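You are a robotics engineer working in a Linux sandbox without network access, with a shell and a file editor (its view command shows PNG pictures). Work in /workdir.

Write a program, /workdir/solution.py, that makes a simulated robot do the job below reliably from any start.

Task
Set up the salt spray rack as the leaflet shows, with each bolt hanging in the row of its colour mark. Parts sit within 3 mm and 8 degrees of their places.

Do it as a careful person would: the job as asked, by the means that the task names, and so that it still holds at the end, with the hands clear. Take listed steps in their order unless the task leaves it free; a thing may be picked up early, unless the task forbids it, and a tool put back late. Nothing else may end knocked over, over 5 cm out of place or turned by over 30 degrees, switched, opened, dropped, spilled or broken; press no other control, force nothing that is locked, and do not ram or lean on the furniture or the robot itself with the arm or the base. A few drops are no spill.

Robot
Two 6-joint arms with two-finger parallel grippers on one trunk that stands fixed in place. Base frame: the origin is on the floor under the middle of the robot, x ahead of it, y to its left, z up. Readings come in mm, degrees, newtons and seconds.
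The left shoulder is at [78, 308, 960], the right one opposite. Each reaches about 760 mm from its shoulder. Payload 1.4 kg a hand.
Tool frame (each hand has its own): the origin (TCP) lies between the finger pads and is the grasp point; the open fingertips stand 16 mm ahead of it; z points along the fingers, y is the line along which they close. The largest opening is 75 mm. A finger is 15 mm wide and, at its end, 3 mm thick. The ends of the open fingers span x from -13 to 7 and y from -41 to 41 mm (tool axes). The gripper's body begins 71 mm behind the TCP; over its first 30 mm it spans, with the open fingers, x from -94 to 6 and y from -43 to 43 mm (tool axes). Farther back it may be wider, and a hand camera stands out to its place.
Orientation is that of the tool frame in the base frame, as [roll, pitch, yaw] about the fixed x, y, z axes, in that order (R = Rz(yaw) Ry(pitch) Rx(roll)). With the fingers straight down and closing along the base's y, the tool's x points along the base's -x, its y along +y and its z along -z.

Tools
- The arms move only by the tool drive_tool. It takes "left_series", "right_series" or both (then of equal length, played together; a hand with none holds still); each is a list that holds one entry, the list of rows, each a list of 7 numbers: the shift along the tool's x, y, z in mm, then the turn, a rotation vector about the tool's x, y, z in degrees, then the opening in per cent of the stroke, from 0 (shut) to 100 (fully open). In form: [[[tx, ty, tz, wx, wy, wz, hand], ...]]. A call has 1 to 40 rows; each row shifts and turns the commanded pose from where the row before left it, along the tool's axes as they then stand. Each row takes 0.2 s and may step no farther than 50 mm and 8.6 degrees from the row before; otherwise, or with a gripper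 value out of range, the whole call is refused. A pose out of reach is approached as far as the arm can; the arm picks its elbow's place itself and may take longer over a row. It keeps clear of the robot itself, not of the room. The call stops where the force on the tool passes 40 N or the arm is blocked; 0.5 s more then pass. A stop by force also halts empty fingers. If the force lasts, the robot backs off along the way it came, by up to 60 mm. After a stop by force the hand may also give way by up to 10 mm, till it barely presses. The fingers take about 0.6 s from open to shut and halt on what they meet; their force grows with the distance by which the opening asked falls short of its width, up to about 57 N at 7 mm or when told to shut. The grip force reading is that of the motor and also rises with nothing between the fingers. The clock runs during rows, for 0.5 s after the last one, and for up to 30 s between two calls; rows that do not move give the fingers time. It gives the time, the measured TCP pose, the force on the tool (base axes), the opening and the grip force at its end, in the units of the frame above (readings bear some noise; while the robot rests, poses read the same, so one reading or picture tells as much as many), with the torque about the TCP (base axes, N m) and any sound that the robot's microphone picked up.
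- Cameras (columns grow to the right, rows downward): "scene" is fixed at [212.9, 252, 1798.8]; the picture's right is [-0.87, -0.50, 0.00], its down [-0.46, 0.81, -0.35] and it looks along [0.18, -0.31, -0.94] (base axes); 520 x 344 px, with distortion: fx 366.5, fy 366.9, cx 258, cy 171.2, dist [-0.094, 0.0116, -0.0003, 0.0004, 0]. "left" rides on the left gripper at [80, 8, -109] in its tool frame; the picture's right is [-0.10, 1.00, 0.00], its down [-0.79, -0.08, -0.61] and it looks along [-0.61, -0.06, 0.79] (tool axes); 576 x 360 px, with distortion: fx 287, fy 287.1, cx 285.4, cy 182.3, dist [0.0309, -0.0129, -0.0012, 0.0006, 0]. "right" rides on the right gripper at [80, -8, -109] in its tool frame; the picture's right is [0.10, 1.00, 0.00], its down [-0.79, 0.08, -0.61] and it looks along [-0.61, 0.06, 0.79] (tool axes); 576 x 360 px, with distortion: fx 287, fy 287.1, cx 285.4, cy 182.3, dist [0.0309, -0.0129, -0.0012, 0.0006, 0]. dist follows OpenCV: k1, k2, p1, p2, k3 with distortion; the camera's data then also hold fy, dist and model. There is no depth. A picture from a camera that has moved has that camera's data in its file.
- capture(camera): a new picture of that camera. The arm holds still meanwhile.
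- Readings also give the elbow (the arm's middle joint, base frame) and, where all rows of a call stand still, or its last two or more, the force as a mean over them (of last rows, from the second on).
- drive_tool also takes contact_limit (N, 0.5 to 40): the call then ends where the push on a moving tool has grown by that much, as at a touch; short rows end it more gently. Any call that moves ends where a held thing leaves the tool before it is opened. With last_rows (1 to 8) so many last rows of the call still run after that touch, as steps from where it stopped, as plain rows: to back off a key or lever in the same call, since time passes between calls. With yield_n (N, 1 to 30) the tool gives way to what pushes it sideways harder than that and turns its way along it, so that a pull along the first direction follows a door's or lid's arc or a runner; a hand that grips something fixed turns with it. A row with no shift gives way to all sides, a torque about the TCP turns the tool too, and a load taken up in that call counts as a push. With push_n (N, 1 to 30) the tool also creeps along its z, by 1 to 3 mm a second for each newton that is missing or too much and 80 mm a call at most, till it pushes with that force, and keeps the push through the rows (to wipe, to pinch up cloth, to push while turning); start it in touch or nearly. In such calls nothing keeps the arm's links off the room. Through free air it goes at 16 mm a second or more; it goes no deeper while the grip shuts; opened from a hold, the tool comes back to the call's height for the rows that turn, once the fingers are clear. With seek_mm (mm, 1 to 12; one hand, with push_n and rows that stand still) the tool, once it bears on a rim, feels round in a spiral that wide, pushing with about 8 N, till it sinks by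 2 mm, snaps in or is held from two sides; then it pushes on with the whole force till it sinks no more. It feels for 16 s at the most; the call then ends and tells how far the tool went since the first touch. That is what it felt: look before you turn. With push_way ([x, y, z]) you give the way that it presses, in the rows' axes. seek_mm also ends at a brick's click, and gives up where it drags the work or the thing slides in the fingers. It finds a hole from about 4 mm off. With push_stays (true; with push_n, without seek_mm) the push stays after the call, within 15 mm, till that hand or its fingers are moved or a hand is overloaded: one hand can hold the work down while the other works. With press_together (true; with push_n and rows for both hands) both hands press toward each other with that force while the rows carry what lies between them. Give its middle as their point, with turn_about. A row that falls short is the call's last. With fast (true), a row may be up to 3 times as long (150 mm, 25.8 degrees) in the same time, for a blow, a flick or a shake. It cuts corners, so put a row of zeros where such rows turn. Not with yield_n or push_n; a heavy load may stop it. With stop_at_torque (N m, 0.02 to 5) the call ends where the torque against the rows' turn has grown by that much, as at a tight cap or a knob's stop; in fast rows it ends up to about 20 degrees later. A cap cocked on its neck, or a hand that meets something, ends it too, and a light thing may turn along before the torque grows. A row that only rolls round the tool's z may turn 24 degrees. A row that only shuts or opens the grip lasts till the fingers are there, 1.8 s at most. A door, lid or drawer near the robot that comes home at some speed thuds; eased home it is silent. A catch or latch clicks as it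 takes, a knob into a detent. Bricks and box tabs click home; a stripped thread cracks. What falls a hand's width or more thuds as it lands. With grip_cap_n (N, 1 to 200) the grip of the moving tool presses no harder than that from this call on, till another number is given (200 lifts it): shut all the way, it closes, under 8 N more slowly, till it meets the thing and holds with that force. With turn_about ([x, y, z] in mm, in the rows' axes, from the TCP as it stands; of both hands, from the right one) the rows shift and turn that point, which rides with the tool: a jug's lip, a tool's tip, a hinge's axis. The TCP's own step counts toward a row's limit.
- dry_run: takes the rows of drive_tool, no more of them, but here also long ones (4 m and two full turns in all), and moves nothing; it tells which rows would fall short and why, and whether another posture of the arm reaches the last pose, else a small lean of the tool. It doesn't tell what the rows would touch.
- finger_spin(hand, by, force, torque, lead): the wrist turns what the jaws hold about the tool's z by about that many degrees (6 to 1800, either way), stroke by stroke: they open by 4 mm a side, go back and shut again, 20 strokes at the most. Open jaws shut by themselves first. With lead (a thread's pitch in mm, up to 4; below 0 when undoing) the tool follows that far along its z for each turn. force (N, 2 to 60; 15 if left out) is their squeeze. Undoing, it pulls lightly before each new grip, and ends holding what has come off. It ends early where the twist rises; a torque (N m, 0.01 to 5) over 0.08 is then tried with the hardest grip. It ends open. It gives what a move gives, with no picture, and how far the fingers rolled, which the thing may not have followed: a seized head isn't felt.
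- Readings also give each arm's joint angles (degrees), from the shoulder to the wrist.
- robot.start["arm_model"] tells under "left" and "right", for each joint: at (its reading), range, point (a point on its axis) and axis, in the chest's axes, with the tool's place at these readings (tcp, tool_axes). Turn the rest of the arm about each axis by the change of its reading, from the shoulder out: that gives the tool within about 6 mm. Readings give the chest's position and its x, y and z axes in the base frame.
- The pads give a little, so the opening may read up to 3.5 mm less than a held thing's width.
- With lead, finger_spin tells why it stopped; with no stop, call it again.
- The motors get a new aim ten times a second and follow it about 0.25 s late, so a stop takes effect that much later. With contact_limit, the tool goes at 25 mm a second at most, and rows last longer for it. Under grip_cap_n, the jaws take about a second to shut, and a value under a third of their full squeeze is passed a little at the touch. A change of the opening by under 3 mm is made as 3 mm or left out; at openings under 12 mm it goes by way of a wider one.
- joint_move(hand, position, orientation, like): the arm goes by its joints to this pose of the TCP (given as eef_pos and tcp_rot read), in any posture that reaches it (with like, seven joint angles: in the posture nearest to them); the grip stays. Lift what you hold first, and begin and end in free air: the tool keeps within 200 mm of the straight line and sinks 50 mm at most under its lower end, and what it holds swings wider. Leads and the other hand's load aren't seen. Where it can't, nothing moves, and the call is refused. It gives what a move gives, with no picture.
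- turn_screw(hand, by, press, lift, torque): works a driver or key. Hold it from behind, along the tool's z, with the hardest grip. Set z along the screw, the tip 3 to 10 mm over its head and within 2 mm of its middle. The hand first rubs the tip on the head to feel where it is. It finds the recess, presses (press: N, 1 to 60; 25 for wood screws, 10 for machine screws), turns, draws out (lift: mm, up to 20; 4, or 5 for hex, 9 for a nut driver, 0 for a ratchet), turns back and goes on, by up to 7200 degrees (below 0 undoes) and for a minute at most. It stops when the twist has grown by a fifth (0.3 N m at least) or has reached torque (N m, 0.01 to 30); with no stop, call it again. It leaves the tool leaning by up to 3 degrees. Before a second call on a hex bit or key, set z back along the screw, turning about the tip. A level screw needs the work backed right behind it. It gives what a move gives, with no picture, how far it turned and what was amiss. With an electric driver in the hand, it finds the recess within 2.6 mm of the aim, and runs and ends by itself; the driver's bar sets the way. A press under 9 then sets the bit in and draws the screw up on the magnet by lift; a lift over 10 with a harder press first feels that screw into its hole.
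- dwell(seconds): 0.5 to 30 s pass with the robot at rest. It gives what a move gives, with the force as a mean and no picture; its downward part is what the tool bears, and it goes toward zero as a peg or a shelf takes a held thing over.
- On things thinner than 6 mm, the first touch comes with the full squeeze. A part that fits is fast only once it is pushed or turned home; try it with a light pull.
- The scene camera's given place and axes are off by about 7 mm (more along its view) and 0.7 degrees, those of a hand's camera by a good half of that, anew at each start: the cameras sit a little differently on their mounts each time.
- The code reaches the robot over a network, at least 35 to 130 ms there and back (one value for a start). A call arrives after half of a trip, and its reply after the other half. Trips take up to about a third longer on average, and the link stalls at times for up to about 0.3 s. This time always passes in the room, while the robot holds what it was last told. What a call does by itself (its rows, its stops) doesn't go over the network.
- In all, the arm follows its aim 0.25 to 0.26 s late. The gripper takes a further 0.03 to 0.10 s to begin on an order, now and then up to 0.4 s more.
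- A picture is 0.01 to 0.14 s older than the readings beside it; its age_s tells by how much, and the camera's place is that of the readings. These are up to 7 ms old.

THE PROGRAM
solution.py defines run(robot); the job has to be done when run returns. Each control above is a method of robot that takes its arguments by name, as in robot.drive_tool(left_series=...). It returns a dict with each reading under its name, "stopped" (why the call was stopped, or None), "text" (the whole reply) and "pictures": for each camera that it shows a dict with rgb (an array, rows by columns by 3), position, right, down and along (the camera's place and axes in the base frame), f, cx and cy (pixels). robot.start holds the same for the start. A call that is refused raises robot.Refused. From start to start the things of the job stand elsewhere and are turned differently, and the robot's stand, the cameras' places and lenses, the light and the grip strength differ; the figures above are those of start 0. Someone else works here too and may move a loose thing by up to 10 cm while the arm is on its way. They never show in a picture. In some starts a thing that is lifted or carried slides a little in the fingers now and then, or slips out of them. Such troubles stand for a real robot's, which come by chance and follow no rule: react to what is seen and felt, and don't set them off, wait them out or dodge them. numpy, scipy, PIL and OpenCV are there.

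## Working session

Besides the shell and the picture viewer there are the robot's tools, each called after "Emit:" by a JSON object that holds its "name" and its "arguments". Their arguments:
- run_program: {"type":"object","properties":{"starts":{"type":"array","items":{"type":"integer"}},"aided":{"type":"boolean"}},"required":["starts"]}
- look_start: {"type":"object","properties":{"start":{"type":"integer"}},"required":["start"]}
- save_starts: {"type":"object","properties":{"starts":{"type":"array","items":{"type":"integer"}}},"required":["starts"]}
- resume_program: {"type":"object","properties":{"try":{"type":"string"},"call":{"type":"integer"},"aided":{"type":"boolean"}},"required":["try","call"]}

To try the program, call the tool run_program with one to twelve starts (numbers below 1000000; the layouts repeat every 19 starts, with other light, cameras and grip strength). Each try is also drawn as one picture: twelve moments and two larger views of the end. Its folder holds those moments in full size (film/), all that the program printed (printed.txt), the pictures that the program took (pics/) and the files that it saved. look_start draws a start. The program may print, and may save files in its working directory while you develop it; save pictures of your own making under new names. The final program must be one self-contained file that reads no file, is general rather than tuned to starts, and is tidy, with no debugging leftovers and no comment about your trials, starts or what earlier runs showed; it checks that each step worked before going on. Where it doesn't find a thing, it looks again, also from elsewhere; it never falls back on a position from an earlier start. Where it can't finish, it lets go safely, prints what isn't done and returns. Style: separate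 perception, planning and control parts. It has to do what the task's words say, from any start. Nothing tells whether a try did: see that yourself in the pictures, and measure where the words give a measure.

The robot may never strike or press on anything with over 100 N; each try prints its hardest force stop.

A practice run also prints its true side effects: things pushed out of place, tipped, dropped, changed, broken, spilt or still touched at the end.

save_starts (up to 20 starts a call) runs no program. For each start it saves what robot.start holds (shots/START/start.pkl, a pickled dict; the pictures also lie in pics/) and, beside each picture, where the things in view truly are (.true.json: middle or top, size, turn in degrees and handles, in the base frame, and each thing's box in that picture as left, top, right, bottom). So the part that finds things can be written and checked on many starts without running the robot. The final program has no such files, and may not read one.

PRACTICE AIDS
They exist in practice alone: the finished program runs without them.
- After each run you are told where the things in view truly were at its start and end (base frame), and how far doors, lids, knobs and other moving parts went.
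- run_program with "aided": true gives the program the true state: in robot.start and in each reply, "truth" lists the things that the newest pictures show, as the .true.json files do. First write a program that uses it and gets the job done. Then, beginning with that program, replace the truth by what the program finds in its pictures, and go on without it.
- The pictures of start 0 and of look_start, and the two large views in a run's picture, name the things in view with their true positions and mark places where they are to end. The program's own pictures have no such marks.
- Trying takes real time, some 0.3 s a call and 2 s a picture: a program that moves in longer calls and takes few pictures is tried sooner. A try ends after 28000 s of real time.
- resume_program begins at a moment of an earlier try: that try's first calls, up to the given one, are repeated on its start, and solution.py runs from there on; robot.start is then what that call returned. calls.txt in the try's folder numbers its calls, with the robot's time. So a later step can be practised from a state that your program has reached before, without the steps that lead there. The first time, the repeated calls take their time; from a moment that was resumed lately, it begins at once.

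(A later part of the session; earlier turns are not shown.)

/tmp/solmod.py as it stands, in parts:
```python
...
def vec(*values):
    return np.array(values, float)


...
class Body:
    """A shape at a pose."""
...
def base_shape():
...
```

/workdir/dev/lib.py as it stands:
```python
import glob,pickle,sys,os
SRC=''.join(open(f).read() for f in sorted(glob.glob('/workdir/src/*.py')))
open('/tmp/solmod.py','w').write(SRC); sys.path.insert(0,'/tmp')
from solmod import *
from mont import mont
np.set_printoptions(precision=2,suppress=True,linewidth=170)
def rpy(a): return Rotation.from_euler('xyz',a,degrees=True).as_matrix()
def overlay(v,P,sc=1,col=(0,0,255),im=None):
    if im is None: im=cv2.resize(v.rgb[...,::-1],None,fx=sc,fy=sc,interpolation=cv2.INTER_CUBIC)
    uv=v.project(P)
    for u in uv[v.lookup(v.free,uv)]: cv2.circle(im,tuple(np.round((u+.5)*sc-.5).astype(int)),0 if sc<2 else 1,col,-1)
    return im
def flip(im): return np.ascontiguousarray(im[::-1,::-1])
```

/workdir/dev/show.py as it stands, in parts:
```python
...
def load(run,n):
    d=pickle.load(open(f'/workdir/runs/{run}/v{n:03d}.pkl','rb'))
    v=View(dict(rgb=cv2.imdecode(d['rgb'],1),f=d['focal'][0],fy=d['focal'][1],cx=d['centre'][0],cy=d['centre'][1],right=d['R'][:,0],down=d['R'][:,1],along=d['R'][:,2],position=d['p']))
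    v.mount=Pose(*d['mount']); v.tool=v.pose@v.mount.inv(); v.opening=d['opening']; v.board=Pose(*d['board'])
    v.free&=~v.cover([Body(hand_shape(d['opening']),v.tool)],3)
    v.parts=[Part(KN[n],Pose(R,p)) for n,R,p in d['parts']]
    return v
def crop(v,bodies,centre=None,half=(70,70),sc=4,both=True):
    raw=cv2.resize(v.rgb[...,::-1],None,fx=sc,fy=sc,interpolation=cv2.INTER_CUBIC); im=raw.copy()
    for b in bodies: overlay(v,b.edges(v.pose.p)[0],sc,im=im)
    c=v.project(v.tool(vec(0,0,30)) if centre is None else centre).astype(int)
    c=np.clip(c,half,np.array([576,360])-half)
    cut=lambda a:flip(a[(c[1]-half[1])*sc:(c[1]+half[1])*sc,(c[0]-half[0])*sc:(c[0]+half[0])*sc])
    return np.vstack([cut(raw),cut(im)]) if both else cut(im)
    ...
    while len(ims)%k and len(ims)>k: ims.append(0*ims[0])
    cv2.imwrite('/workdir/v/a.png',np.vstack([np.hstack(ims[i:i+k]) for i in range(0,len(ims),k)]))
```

View /workdir/v/b.png

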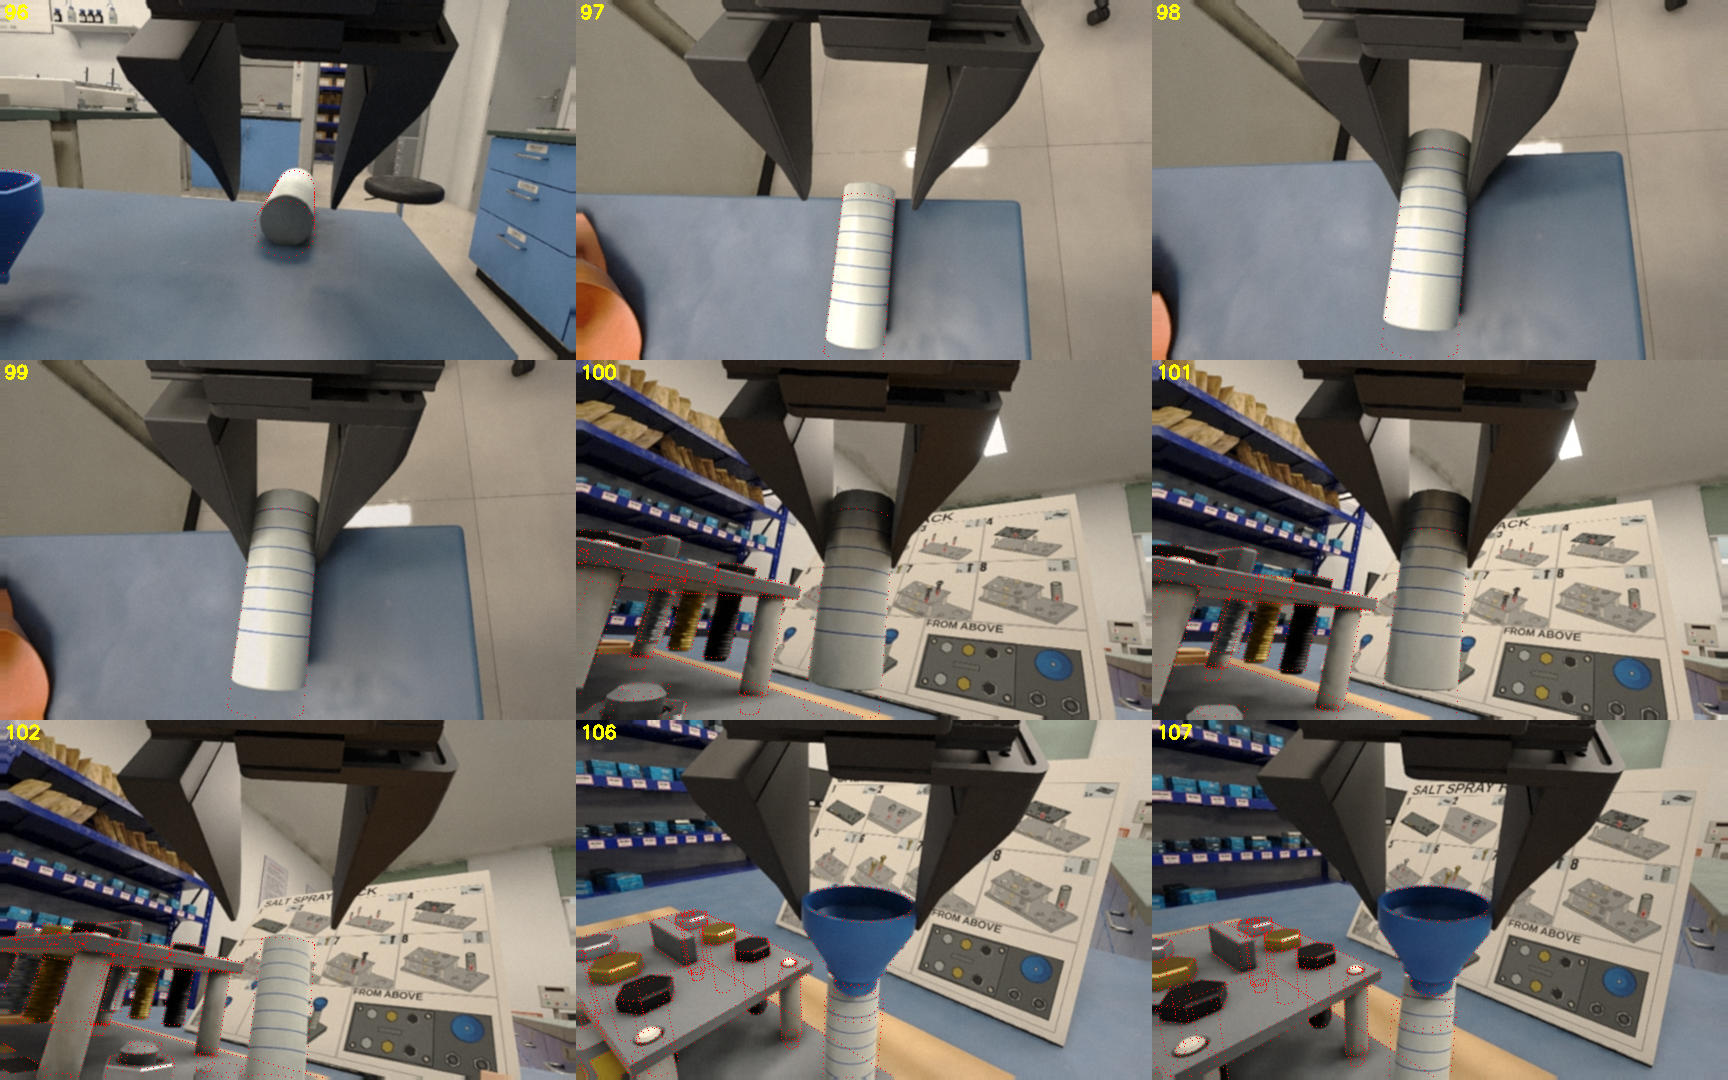

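```bash
cd /workdir/dev; cat > x7.py <<'EOF'
from show import *
run=sys.argv[1]; ims=[]
for n in map(int,sys.argv[2:]):
    v=load(run,n); bodies=v.parts+[Body(base_shape(),v.board)]
    im=crop(v,bodies,centre=v.board(vec(28,-98,815)),half=(90,130),sc=2); cv2.putText(im,str(n),(4,18),0,.6,(0,255,255),2); ims.append(im)
cv2.imwrite('/workdir/v/a.png',np.hstack(ims))
EOF
python3 x7.py 020_start130 102 106 107 108 109; ls /workdir/runs/020_start130 | grep -v pkl; grep -n "" /workdir/runs/020_start130/calls.txt | tail -70 | cut -c1-160
```

```text
calls.txt
film
film.png
log.txt
pics
printed.txt
solution.py
366:366 632.8 s drive_tool
367:367 634.9 s drive_tool
368:368 635.0 s capture
369:369 639.0 s drive_tool
370:370 640.2 s drive_tool
371:371 641.6 s drive_tool
372:372 643.4 s drive_tool
373:373 643.6 s capture
374:374 646.3 s drive_tool
375:375 646.5 s capture
376:376 648.7 s drive_tool
377:377 648.8 s capture
378:378 650.5 s drive_tool
379:379 650.6 s capture
380:380 654.2 s drive_tool
381:381 654.4 s capture
382:382 656.6 s drive_tool
383:383 656.8 s capture
384:384 666.4 s drive_tool
385:385 666.5 s capture
386:386 668.1 s drive_tool
387:387 670.1 s drive_tool
388:388 672.8 s drive_tool
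389:389 675.2 s drive_tool
390:390 675.3 s capture
391:391 676.9 s drive_tool
392:392 677.0 s capture
393:393 682.1 s drive_tool
394:394 683.5 s drive_tool
395:395 683.7 s capture
396:396 686.3 s drive_tool
397:397 687.3 s drive_tool
398:398 688.7 s drive_tool
399:399 690.5 s drive_tool
400:400 690.7 s capture
401:401 693.1 s drive_tool
402:402 693.2 s capture
403:403 695.2 s drive_tool
404:404 695.4 s capture
405:405 697.2 s drive_tool
406:406 697.3 s capture
407:407 701.0 s drive_tool
408:408 701.1 s capture
409:409 703.8 s drive_tool
410:410 703.9 s capture
411:411 717.0 s drive_tool
412:412 717.2 s capture
413:413 718.9 s drive_tool
414:414 721.0 s drive_tool
415:415 723.2 s drive_tool
416:416 723.3 s capture
417:417 727.1 s drive_tool
418:418 727.3 s capture
419:419 731.0 s drive_tool
420:420 732.6 s drive_tool
421:421 732.8 s capture
422:422 735.4 s drive_tool
423:423 736.6 s drive_tool
424:424 737.9 s drive_tool
425:425 739.8 s drive_tool
426:426 740.0 s capture
427:427 742.5 s drive_tool
428:428 742.7 s capture
429:429 744.8 s drive_tool
430:430 744.9 s capture
431:431 746.7 s drive_tool
432:432 746.8 s capture
433:433 751.3 s drive_tool
434:434 751.4 s capture
435:435 756.3 s drive_tool
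```

View /workdir/v/a.png

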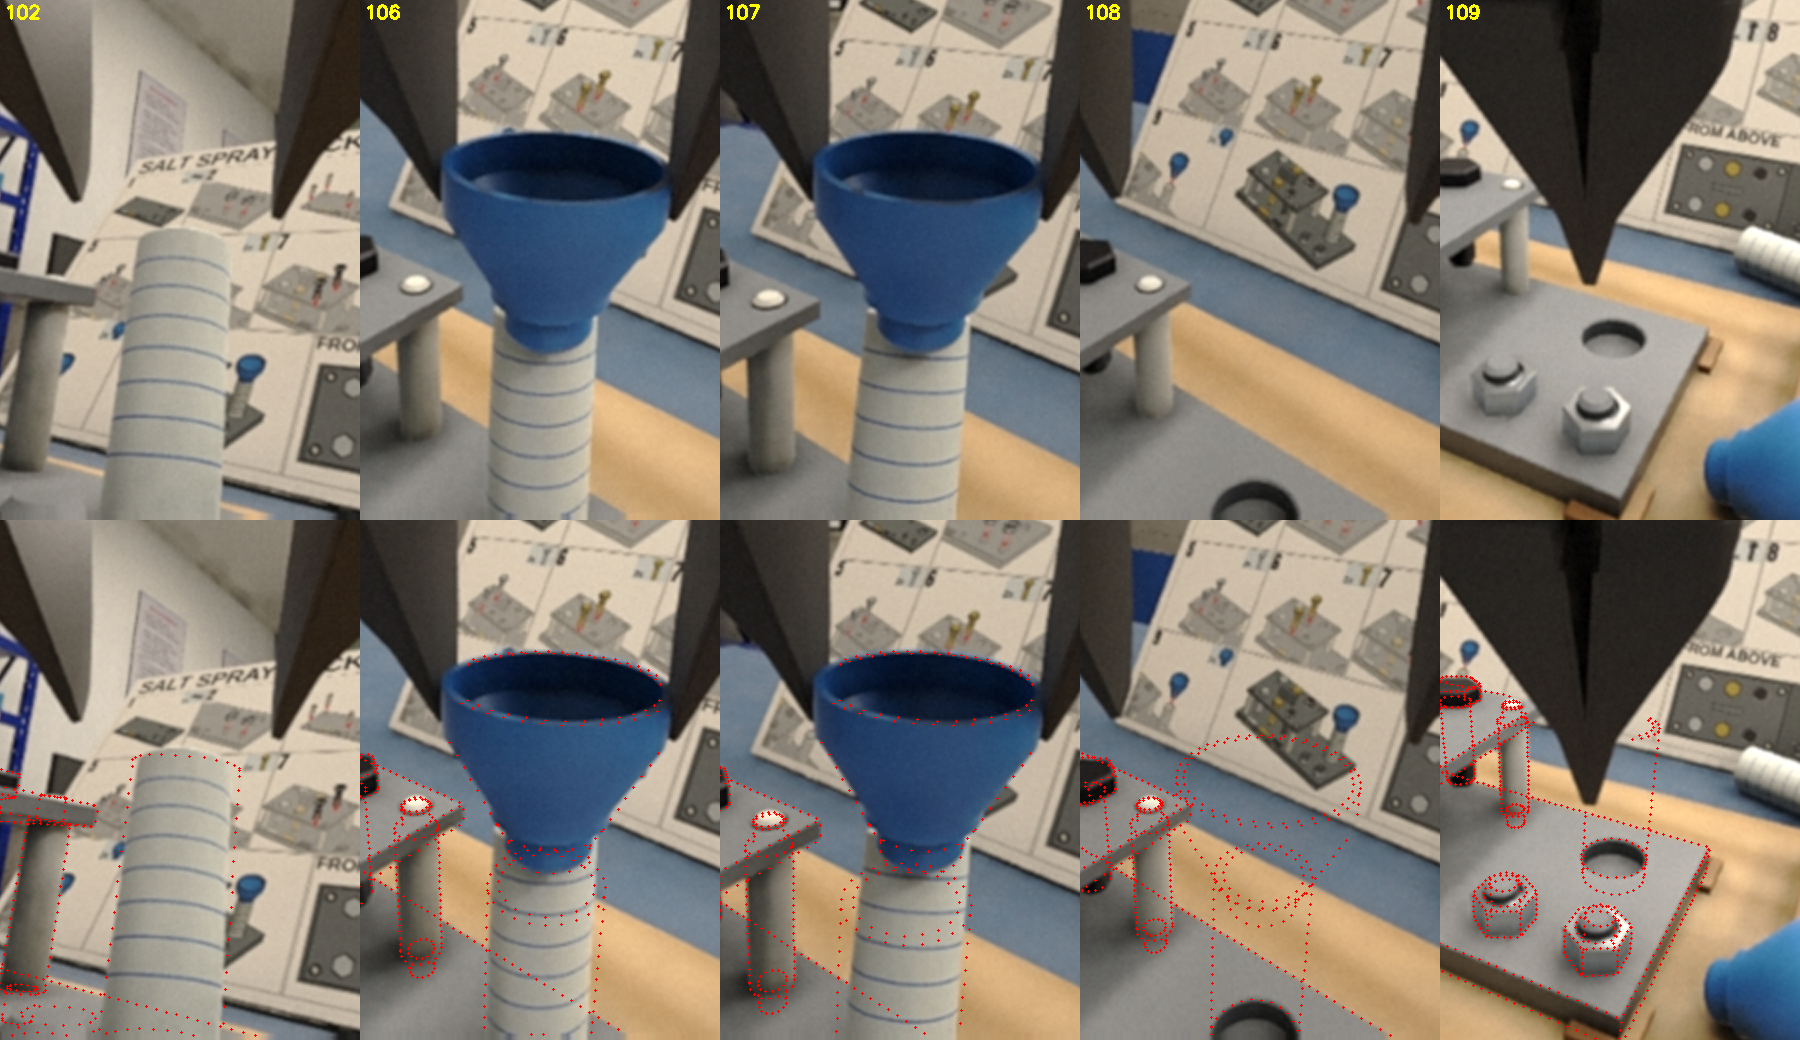

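```bash
cd /workdir; cat src/a_geometry.py; cat src/e_detect.py
```

```text
import numpy as np
import cv2
from scipy.linalg import block_diag
from scipy.optimize import linear_sum_assignment
from scipy.spatial import ConvexHull
from scipy.spatial.transform import Rotation

# ======================================================================================
# Geometry (mm and degrees, base frame unless noted)
# ======================================================================================

UP = np.array([0., 0., 1.])


def vec(*values):
    return np.array(values, float)


def norm(v):
    return np.linalg.norm(v, axis=-1)


def unit(v):
    return v / np.maximum(norm(v), 1e-9)[..., None]


def joined(parts):
    return [np.concatenate(column) for column in zip(*parts)]


def rot(turn):
    """Rotation matrix (or matrices) of a rotation vector."""
    return Rotation.from_rotvec(np.radians(turn)).as_matrix()


def turn_of(matrix):
    """Rotation vector of a rotation matrix."""
    return np.degrees(Rotation.from_matrix(matrix).as_rotvec())


def angle(a, b):
    return np.degrees(np.arccos(np.clip((unit(a) * unit(b)).sum(-1), -1, 1)))


def align(a, b):
    """The smallest rotation that takes direction a to direction b."""
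    return rot(unit(np.cross(a, b)) * angle(a, b)[..., None])


def skew(v):
    return np.cross(np.eye(3), v)


class Pose:
    """A rigid transform; R and p may also hold a whole batch of them."""

    def __init__(self, R=None, p=(0, 0, 0)):
        self.R = np.eye(3) if R is None else np.asarray(R, float)
        self.p = np.zeros(self.R.shape[:-1]) + p

    def __matmul__(self, other):
        return Pose(self.R @ other.R, (self.R @ other.p[..., None])[..., 0] + self.p)

    def __getitem__(self, index):
        return Pose(self.R[index], self.p[index])

    def __call__(self, points):
        if np.ndim(points) == 1:
            return self.R @ np.asarray(points, float) + self.p
        return points @ np.swapaxes(self.R, -1, -2) + self.p[..., None, :]

    @property
    def axis(self):
        return self.R[..., 2]

    def inv(self):
        back = np.swapaxes(self.R, -1, -2)
        return Pose(back, -(back @ self.p[..., None])[..., 0])

    def shifted(self, shift):
        p = self.p + shift
        return Pose(np.broadcast_to(self.R, p.shape[:-1] + (3, 3)), p)

    def moved(self, twist, centre=None):
        """Turned by twist[3:] about a centre (its own origin), then shifted by twist[:3]."""
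        centre = self.p if centre is None else centre
        turn = rot(twist[3:])
        return Pose(turn @ self.R, turn @ (self.p - centre) + centre + twist[:3])

    def twist_to(self, other):
        return np.concatenate([other.p - self.p, turn_of(other.R @ self.R.T)])


def circle(radius, z, count, x=0., y=0., phase=0.):
    a = np.radians(phase + np.arange(count) * 360 / count)
    return np.column_stack([x + radius * np.cos(a), y + radius * np.sin(a), np.full(count, z)])


class Shape:
    """Convex pieces, for sight lines and clearance, and the edges that a camera sees."""

    def __init__(self, step=3.):
        self.step = step
        self.hulls, self.planes, self.cones = [], [], []
        self.points = np.zeros((0, 3))
        self.tangents = np.zeros((0, 3))

    def solid(self, corners):
        corners = np.array(corners, float)
        self.hulls.append(corners)
        self.planes.append(np.unique(ConvexHull(corners).equations.round(5), axis=0))
        return self

    def _mark(self, points, tangents):
        self.points = np.vstack([self.points, points])
        self.tangents = np.vstack([self.tangents, tangents])
        return self

    def _samples(self, a, b):
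        count = max(1, int(round(norm(b - a) / self.step)))
        step = (b - a) / count
        return a + (np.arange(count)[:, None] + .5) * step, np.tile(step, (count, 1))

    def line(self, a, b):
        return self._mark(*self._samples(np.array(a, float), np.array(b, float)))

    def loop(self, corners):
        for a, b in zip(corners, np.roll(corners, 1, axis=0)):
            self.line(a, b)
        return self

    def ring(self, radius, z, x=0., y=0.):
        count = max(14, int(2 * np.pi * radius / self.step))
        along = circle(2 * np.pi * radius / count, 0, count, phase=90)
        return self._mark(circle(radius, z, count, x, y), along)

    def patch(self, x0, x1, y0, y1, z):
        return self.loop([(x0, y0, z), (x1, y0, z), (x1, y1, z), (x0, y1, z)])

    def prism(self, top, z0, foot=False):
        top = np.array(top, float)
        bottom = top * [1, 1, 0] + z0 * UP
        self.solid(np.vstack([top, bottom])).loop(top)
        for a, b in zip(top, bottom):
            self.line(a, b)
        return self.loop(bottom) if foot else self

    def box(self, x0, x1, y0, y1, z0, z1, foot=False):
        return self.prism([(x0, y0, z1), (x1, y0, z1), (x1, y1, z1), (x0, y1, z1)], z0, foot)

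    def cone(self, r0, z0, r1, z1, x=0., y=0.):
        self.cones.append((r0, z0, r1, z1, x, y))
        return self.solid(np.vstack([circle(r0, z0, 14, x, y), circle(r1, z1, 14, x, y)]))

    def edges(self, eye):
        """Edge samples and their steps, with the outlines of the round sides seen from eye."""
        found = [(self.points, self.tangents)]
        for r0, z0, r1, z1, x, y in self.cones:
            cosine = (r0 + (r1 - r0) * (eye[2] - z0) / (z1 - z0)) / (np.hypot(eye[0] - x, eye[1] - y) + 1e-6)
            if abs(cosine) < 1:
                for a in np.arctan2(eye[1] - y, eye[0] - x) + np.arccos(cosine) * vec(-1, 1):
                    out = vec(np.cos(a), np.sin(a), 0)
                    found.append(self._samples(vec(x, y, z0) + r0 * out, vec(x, y, z1) + r1 * out))
        return np.vstack([f[0] for f in found]), np.vstack([f[1] for f in found])

    def hides(self, points, eye, skin=.25):
        """Which points lie behind or inside the shape, seen from eye."""
        hidden = np.zeros(len(points), bool)
        rays = unit(points - eye)
        for hull, planes in zip(self.hulls, self.planes):
            middle = hull.mean(0)
            aside = (middle - eye) @ (middle - eye) - (rays @ (middle - eye)) ** 2
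            near = np.flatnonzero((aside < ((hull - middle) ** 2).sum(1).max()) & ~hidden)
            if len(near):
                at_point = points[near] @ planes[:, :3].T + planes[:, 3] + skin
                at_eye = planes[:, :3] @ eye + planes[:, 3] + skin
                cross = at_point / (at_point - at_eye + 1e-12)
                enter = np.where(at_point > 0, np.where(at_eye > 0, 2, cross), 0).max(1)
                hidden[near] = enter < np.where(at_eye > 0, cross, 1).min(1)
        return hidden


class Body:
    """A shape at a pose."""

    def __init__(self, shape, pose):
        self.shape, self.pose = shape, pose

    def hides(self, points, eye):
        back = self.pose.inv()
        return self.shape.hides(back(points), back(eye))

    def edges(self, eye, others=()):
        """The edge samples that are in sight of eye, and their steps."""
        points, steps = self.shape.edges(self.pose.inv()(eye))
        points, steps = self.pose(points), steps @ self.pose.R.T
        for body in (self, *others):
            seen = ~body.hides(points, eye)
            points, steps = points[seen], steps[seen]
        return points, steps

    def hulls(self):
        return [self.pose(hull) for hull in self.shape.hulls]


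def cell_index(rows, columns, size):
    """Flat index of the nearest cell of a map or picture."""
    rows, columns = (np.maximum(np.minimum(v + .5, n - 1), 0).astype(np.int32) for v, n in zip((rows, columns), size))
    return rows * size[1] + columns


class Relief:
    """A height map of everything that a hand has to keep clear of."""

    CELL = 2.
    CORNER = vec(-100, -900)
    SIZE = (620, 900)

    def __init__(self, bodies, below=None):
        self.heights = np.zeros(self.SIZE, np.float32) if below is None else below.heights.copy()
        self.grown = {}
        for body in bodies:
            for hull, planes in zip(body.hulls(), body.shape.planes):
                normals = planes[:, :3] @ body.pose.R.T
                self._raise(hull, normals, planes[:, 3] - normals @ body.pose.p)

    def _raise(self, hull, normals, offsets):
        low = np.maximum((hull[:, :2].min(0) - self.CORNER) / self.CELL, 0).astype(int)
        high = np.minimum((hull[:, :2].max(0) - self.CORNER) / self.CELL + 2, self.SIZE).astype(int)
        if (high > low).all():
            x = (self.CORNER[0] + self.CELL * np.arange(low[0], high[0]))[:, None, None]
            y = (self.CORNER[1] + self.CELL * np.arange(low[1], high[1]))[None, :, None]
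            slope = np.where(abs(normals[:, 2]) < 1e-4, 1e-4, normals[:, 2])
            levels = -(normals[:, 0] * x + normals[:, 1] * y + offsets) / slope
            top, bottom = levels[..., slope > 0].min(-1), levels[..., slope < 0].max(-1)
            patch = self.heights[low[0]:high[0], low[1]:high[1]]
            np.maximum(patch, np.where(top >= bottom, top, 0), out=patch)

    def gap(self, points, margin=0):
        """Height of the points above all that lies within margin around them."""
        cells = int(round(margin / self.CELL))
        if cells not in self.grown:
            self.grown[cells] = cv2.dilate(self.heights, cv2.getStructuringElement(cv2.MORPH_ELLIPSE, (2 * cells + 1,) * 2))
        rows, columns = ((points[..., k] - self.CORNER[k]) / self.CELL for k in range(2))
        return points[..., 2] - self.grown[cells].take(cell_index(rows, columns, self.SIZE))


# ======================================================================================
# Perception: finding the loose things
# ======================================================================================

def colours_at(view, points, screens=()):
    """Pixel colours of the points that are in sight."""
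    seen = view.sees(points)
    for body in screens:
        seen[seen] = ~body.hides(points[seen], view.pose.p)
    return view.lookup(view.rgb, view.project(points[seen])).astype(float)


def grid(x0, x1, y0, y1, z, cell):
    xs, ys = np.meshgrid(np.arange(x0, x1 + 1e-6, cell), np.arange(y0, y1 + 1e-6, cell), indexing='ij')
    return np.dstack([xs, ys, np.full_like(xs, z)])


def redness(rgb):
    return np.log((rgb[..., 0] + 20) / (rgb[..., 1] + 20))


def find_leaflet(views, board):
    """The leaflet as a body, found by its outline behind the board; None if it doesn't show."""
    shape, best = leaflet_shape(), (0, None)
    places = board(grid(LEAFLET_X - 28, LEAFLET_X + 28, -180, 180, 0, 4).reshape(-1, 3))
    for yaw in np.arange(-12, 13, 1.5):
        turn, rating = board.R @ rot([0, 0, yaw]), 0
        points, steps = shape.points[::2] @ turn.T, shape.tangents[::2] @ turn.T
        for view in views:
            pixels = view.project(points + places[:, None])
            normals = view.normals(points + places.mean(0), steps)[1]
            rating = rating + ((view.contrast(view.lookup(view.tensor, pixels), normals)[0] - .15)
                               * view.lookup(view.free, pixels)).sum(1)
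        best = max(best, (rating.max(), Pose(turn, places[rating.argmax()])), key=lambda option: option[0])
    if best[1] is None:
        return None
    fit = fit_body(shape, best[1], views, information((5, 5, .3), (.1, .1, 1.5)))
    return Body(shape, fit.pose) if fit.share > .3 and fit.matched > 25 else None


def find_cloth(views, board, fixtures):
    """The orange cloth as a body: the space that looks redder than the wood from every side."""
    wood = [colours_at(view, board(grid(-100, 120, -390, 390, BOARD_Z, 15).reshape(-1, 3)), fixtures) for view in views]
    level = np.median(redness(np.vstack(wood)))
    floor = board(grid(*TABLE, TABLE_Z, 6).reshape(-1, 3)).reshape(-1, int((TABLE[3] - TABLE[2]) / 6) + 1, 3)
    cells = floor + np.arange(4, 65, 6)[:, None, None, None] * UP
    seen, red = np.zeros(cells.shape[:3]), np.zeros(cells.shape[:3])
    for view in views:
        on_wood = view.cover([fixtures[1]])
        mask = (redness(view.rgb.astype(np.float32)) > level + np.where(on_wood, .22, 0)).astype(np.uint8)
        mask = cv2.morphologyEx(mask, cv2.MORPH_CLOSE, np.ones((7, 7), np.uint8))
        pixels = view.project(cells)
        seen += view.lookup(view.free, pixels)
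        red += view.lookup(view.free & (mask > 0), pixels)
    filled = np.logical_and.accumulate((seen >= 2) & (red >= .9 * seen), axis=0)
    count, labels, stats, _ = cv2.connectedComponentsWithStats(
        cv2.morphologyEx(filled[2].astype(np.uint8), cv2.MORPH_OPEN, np.ones((5, 5), np.uint8)))
    if count < 2 or stats[1:, cv2.CC_STAT_AREA].max() < 100:
        return None
    patch = cv2.dilate((labels == 1 + stats[1:, cv2.CC_STAT_AREA].argmax()).astype(np.uint8), np.ones((5, 5), np.uint8))
    points = np.vstack([cells[filled & (patch > 0)], floor[filled[0] & (patch > 0)]])
    ways = np.vstack([circle(1, z, 14) for z in (-1, .3, 1.5)])
    return Body(Shape().solid(points[np.unique((points @ ways.T).argmax(0))]), Pose())


class Clues:
    """The edges in a view that the known bodies do not explain; busy bodies carry patterns of their own."""

    BINS = 8

    def __init__(self, view, plain, busy):
        self.view = view
        points, steps = visible_edges(view, plain, busy)
        known = np.zeros(view.free.shape, np.uint8)
        ends = np.stack([view.project(points - steps / 2), view.project(points + steps / 2)], 1)
        cv2.polylines(known, list(ends[(ends > -1e3).all((1, 2))].round().astype(np.int32)), False, 1, 4)
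        normals = circle(1, 0, 2 * self.BINS)[:self.BINS].astype(np.float32)
        self.edges = np.dstack([view.contrast(view.tensor, normal)[0] * (known == 0) for normal in normals])
        self.open = view.free & view.cover(plain, -3) & ~view.cover(busy, 3)
        near = cv2.dilate(self.edges, np.ones((5, 5), np.uint8))
        chance = np.where(self.open[..., None], .3, cv2.blur(near, (41, 41)) + .2) * np.where(known, .3, 1)[..., None]
        self.score = ((near - chance) * view.free[..., None]).astype(np.float32)
        self.marked = cv2.morphologyEx(((self.edges.max(2) > .55) & self.open).astype(np.uint8), cv2.MORPH_CLOSE,
                                       cv2.getStructuringElement(cv2.MORPH_ELLIPSE, (19, 19)))

    def explain(self, body):
        cover = self.view.cover([body], 2)
        self.open &= ~cover
        self.edges[cover], self.score[cover] = 0, -.1

    def _read(self, layers, pixels, normals):
        bins = np.round(np.arctan2(normals[..., 1], normals[..., 0]) * self.BINS / np.pi).astype(int) % self.BINS
        return layers.take(cell_index(pixels[..., 1], pixels[..., 0], layers.shape) * self.BINS + bins)

    def rate(self, points, steps, shifts):
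        """How well the edge samples meet unexplained edges, for each of their shifts."""
        pixels, normals, weight = self.view.normals(points, steps)
        slopes = self.view.project(points[:, None] + np.eye(3)) - pixels[:, None]
        return weight @ self._read(self.score, pixels[:, None] + shifts @ slopes, normals[:, None])

    def support(self, body, screens):
        """The amount of the body's edges that lies on unexplained edges, and their whole amount."""
        pixels, normals, weight = self.view.normals(*body.edges(self.view.pose.p, screens))
        weight = weight * self.view.lookup(self.view.free, pixels)
        return vec(weight @ self._read(self.edges, pixels, normals), weight.sum())


def likely_spots(clues, ground):
    """Places where the views agree that something stands, as (agreement, place), the clearest first."""
    heights = ground.heights[::2, ::2]
    cells = np.argwhere((heights > TABLE_Z - 1) & (heights < DECK_Z + 10))
    floor = np.column_stack([ground.CORNER + cells * 2 * ground.CELL, heights[tuple(cells.T)]])
    agreement = np.zeros(heights.shape, np.float32)
    for rise in (10, 25, 50):
        seen, marked = 1., 0.
        for clue in clues:
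            pixels = clue.view.project(floor + rise * UP)
            seen = seen + clue.view.lookup(clue.open, pixels)
            marked = marked + clue.view.lookup(clue.open * clue.marked, pixels)
        agreement[tuple(cells.T)] += np.maximum(marked / seen - .35, 0)
    agreement = cv2.GaussianBlur(agreement, (0, 0), 2)
    peaks = np.argwhere((agreement > .04) & (agreement == cv2.dilate(agreement, np.ones((9, 9), np.uint8))))
    return sorted(((agreement[tuple(peak)], ground.CORNER + peak * 2 * ground.CELL) for peak in peaks),
                  key=lambda spot: -spot[0])


def resting_places(kind, turn, spots, ground, propped):
    """Where the part's middle lies when it rests over those of the spots that bear it in this attitude.
    A propped part may lean on anything, and stand in a hollow."""
    skin = (kind.skin - kind.middle) @ turn.T
    skin = skin[skin[:, 2] < skin[:, 2].min() + (60 if kind is TUBE else 22)]
    skin = skin[::1 + len(skin) // 70]
    gaps = ground.gap(np.moveaxis(np.pad(spots, ((0, 0), (0, 1))).T[:, :, None] + skin.T[:, None], 0, -1))
    lowest = gaps.min(1)
    touching = gaps < lowest[:, None] + 2.5
    borne = propped | (touching @ (1. * (skin @ circle(1, 0, 6).T > -4))).all(1)
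    places = np.column_stack([spots, -lowest])[borne & (-lowest > TABLE_Z) & (-lowest < DECK_Z + 70)]
    return np.vstack([places - sunk * UP for sunk in ((0, 5, 10) if propped else (0,))])


def guess_pose(kind, spot, clues, ground, propped):
    """The best rough pose of a part that covers a spot, with its rating."""
    offsets, best = grid(-60, 60, -60, 60, 0, 3).reshape(-1, 3)[:, :2], (0, None)
    for turn in kind.slants if propped else kind.rests:
        axis = turn[:2, 2] * kind.length * .4
        along = np.clip(offsets @ axis / (axis @ axis + 1e-6), -1, 1)
        near = norm(offsets - along[:, None] * axis) < (50 if kind is DECK else 26 if kind is FUNNEL else 19)
        places = resting_places(kind, turn, offsets[near] + spot, ground, propped)
        if len(places) > 1:
            centre = np.median(places, 0)
            body = Body(kind.shape, Pose(turn, centre - turn @ kind.middle))
            rating = sum(2 * clue.rate(*(array[::2] for array in body.edges(clue.view.pose.p)), places - centre)
                         for clue in clues)
            if rating.max() > best[0]:
                best = (rating.max(), body.pose.shifted(places[rating.argmax()] - centre))
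    return best


def tube_way_round(pose, views):
    """The tube's pose with z toward its open end: the scale's rings run nearer to that end."""
    def ring(view, height):
        eye = pose.inv()(view.pose.p)
        arc = circle(15.5, 0, 48, phase=np.degrees(np.arctan2(eye[1], eye[0])))[np.arange(-5, 6)]
        points = pose(arc + (height + np.arange(-4.5, 4.6, .5))[:, None, None] * UP)
        levels = cv2.remap(view.rgb[..., 0].astype(np.float32), view.project(points).astype(np.float32), None,
                           cv2.INTER_LINEAR).mean(1)
        return (np.minimum(levels[:-10], levels[10:]) - levels[5:-5]).max() if view.sees(points).all() else np.nan

    depths = np.array([[ring(view, height) for height in (74, 11)] for view in views])
    top, foot = np.nansum(depths, 0) / (np.isfinite(depths).sum(0) + 1e-6)
    return pose @ Pose(rot([180, 0, 0]), (0, 0, TUBE.length)) if foot > top + 1.5 else pose


def identify(spot, kinds, clues, ground, screens, propped):
    """The part that explains a spot best, how sure that is (1 is beyond doubt) and its merit."""
    middle = vec(*spot, 20 - ground.gap(vec(*spot, 0)))
    clues = sorted((clue for clue in clues if clue.view.sees(middle)),
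                   key=lambda clue: norm(clue.view.pose.p - middle) / (clue.view.sees(middle + circle(25, 0, 6)).mean() + .1))
    best = (None, 0., 0.)
    for kind in kinds if len(clues) > 1 else ():
        rating, pose = guess_pose(kind, spot, clues[:4], ground, propped)
        if rating > 25:
            fit = fit_body(kind.shape, pose, [clue.view for clue in clues[:6]], information(5, 10), screens, (5, 4, 3, 3, 2, 2))
            part = Part(kind, fit.pose)
            met, whole = sum(clue.support(part, screens) for clue in clues[:6])
            if fit.share * (met - .2 * whole) > best[2]:
                sure = min(fit.share / .38, met / (whole + 10) / .35, fit.matched / 85)
                best = (part, sure, fit.share * (met - .2 * whole))
    if best[0] is not None and best[0].kind is TUBE:
        best[0].pose = tube_way_round(best[0].pose, [clue.view for clue in clues])
    return best


def find_parts(views, wanted, plain, busy, ground, least, thorough):
    """Searches the views for a list of kinds: gives the parts that are found with a sureness of least or more, and
    the places that need a closer look. A thorough search goes over the clearest of those again, for parts at any slant."""
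    def lacking():
        return [kind for kind in kinds if sum(part.kind is kind for _, part in found) < wanted.count(kind)]

    def examine(spot, choice, propped):
        part, sure, merit = identify(spot, choice, clues, ground, plain + busy + [part for _, part in found], propped)
        print('  examine', spot, propped, part and part.kind.name, round(sure, 2), round(merit), part and (part.middle, part.pose.axis))  # DEBUG
        if sure >= least:
            found.append((merit, part))
            for clue in clues:
                clue.explain(part)
        return sure

    clues = [Clues(view, plain, busy) for view in views]
    kinds, found, doubts, tried = [kind for kind in KINDS if kind in wanted], [], [], []
    spots = likely_spots(clues, ground)
    while spots and len(tried) < 12 + len(wanted):
        agreement, spot = spots.pop(0)
        if agreement < .3 and not lacking():
            break
        if all(norm(spot - other) > 14 for other in tried):
            sure = examine(spot, kinds, False)
            if sure >= least:
                spots = likely_spots(clues, ground)
            else:
                tried.append(spot)
                doubts.append((sure + agreement, vec(*spot, 15 - ground.gap(vec(*spot, 0)))))
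    doubts = [place for _, place in sorted(doubts, key=lambda doubt: -doubt[0])]
    for place in doubts[:3 * thorough]:
        examine(place[:2], [kind for kind in lacking() if kind is not DECK], True)
    found.sort(key=lambda item: -item[0])
    return [part for kind in kinds for part in [part for _, part in found if part.kind is kind][:wanted.count(kind)]], doubts


def levelled(part, ground):
    """The pose of a part, set right if it very nearly rests on level ground."""
    kind, axis = part.kind, part.pose.axis
    tilt = kind.poises[abs(kind.poises - angle(axis, UP)).argmin()]
    levels = ground.gap(part.pose(kind.skin) * [1, 1, 0])
    if abs(tilt - angle(axis, UP)) > (9 if np.ptp(levels) < 1 else 4 * (tilt == 0)):
        return part.pose
    lying = Pose(attitude(np.degrees(np.arctan2(axis[1], axis[0])), tilt, 30))
    turn = align(axis, lying.axis) @ part.pose.R
    if tilt % 180 and kind.period:
        turns = (lying @ kind.alike).R
        turn = turns[norm(turn_of(turns @ turn.T)).argmin()]
    pose = Pose(turn, part.middle - turn @ kind.middle)
    gap = ground.gap(pose(kind.skin)).min()
    return pose.shifted(-gap * UP) if abs(gap) < 4 else part.pose


def tone(views, body, board, screens):
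    """Yellowness and brightness of a body, beside those of the board's wood in the same pictures."""
    wood, tones = board(grid(-100, 120, -390, 390, BOARD_Z, 15).reshape(-1, 3)), []
    for view in views:
        middle = np.vstack(body.hulls()).mean(0)
        nearer = [other for other in screens if isinstance(other, Part) and other is not body
                  and norm(other.middle - view.pose.p) < norm(middle - view.pose.p) - 15]
        own = view.rgb[view.cover([body], -2) & view.free & ~view.cover(nearer)].astype(float)
        reference = colours_at(view, wood, screens)
        if len(own) > 60 and len(reference) > 10:
            r, g, b = (np.log(own + 8) - np.log(np.median(reference, 0) + 8)).T
            tones.append((np.median((r + g) / 2 - b), np.median(g)))
    return np.median(tones, 0) if tones else None


def sort_by_tone(tones, finishes, typical):
    """The finish of each tone, such that each of the listed finishes is given once at the most."""
    costs = np.reshape([norm(seen - typical[finish]) ** 2 for seen in tones for finish in finishes], (len(tones), len(finishes)))
    return {index: finishes[choice] for index, choice in zip(*linear_sum_assignment(costs))}
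```

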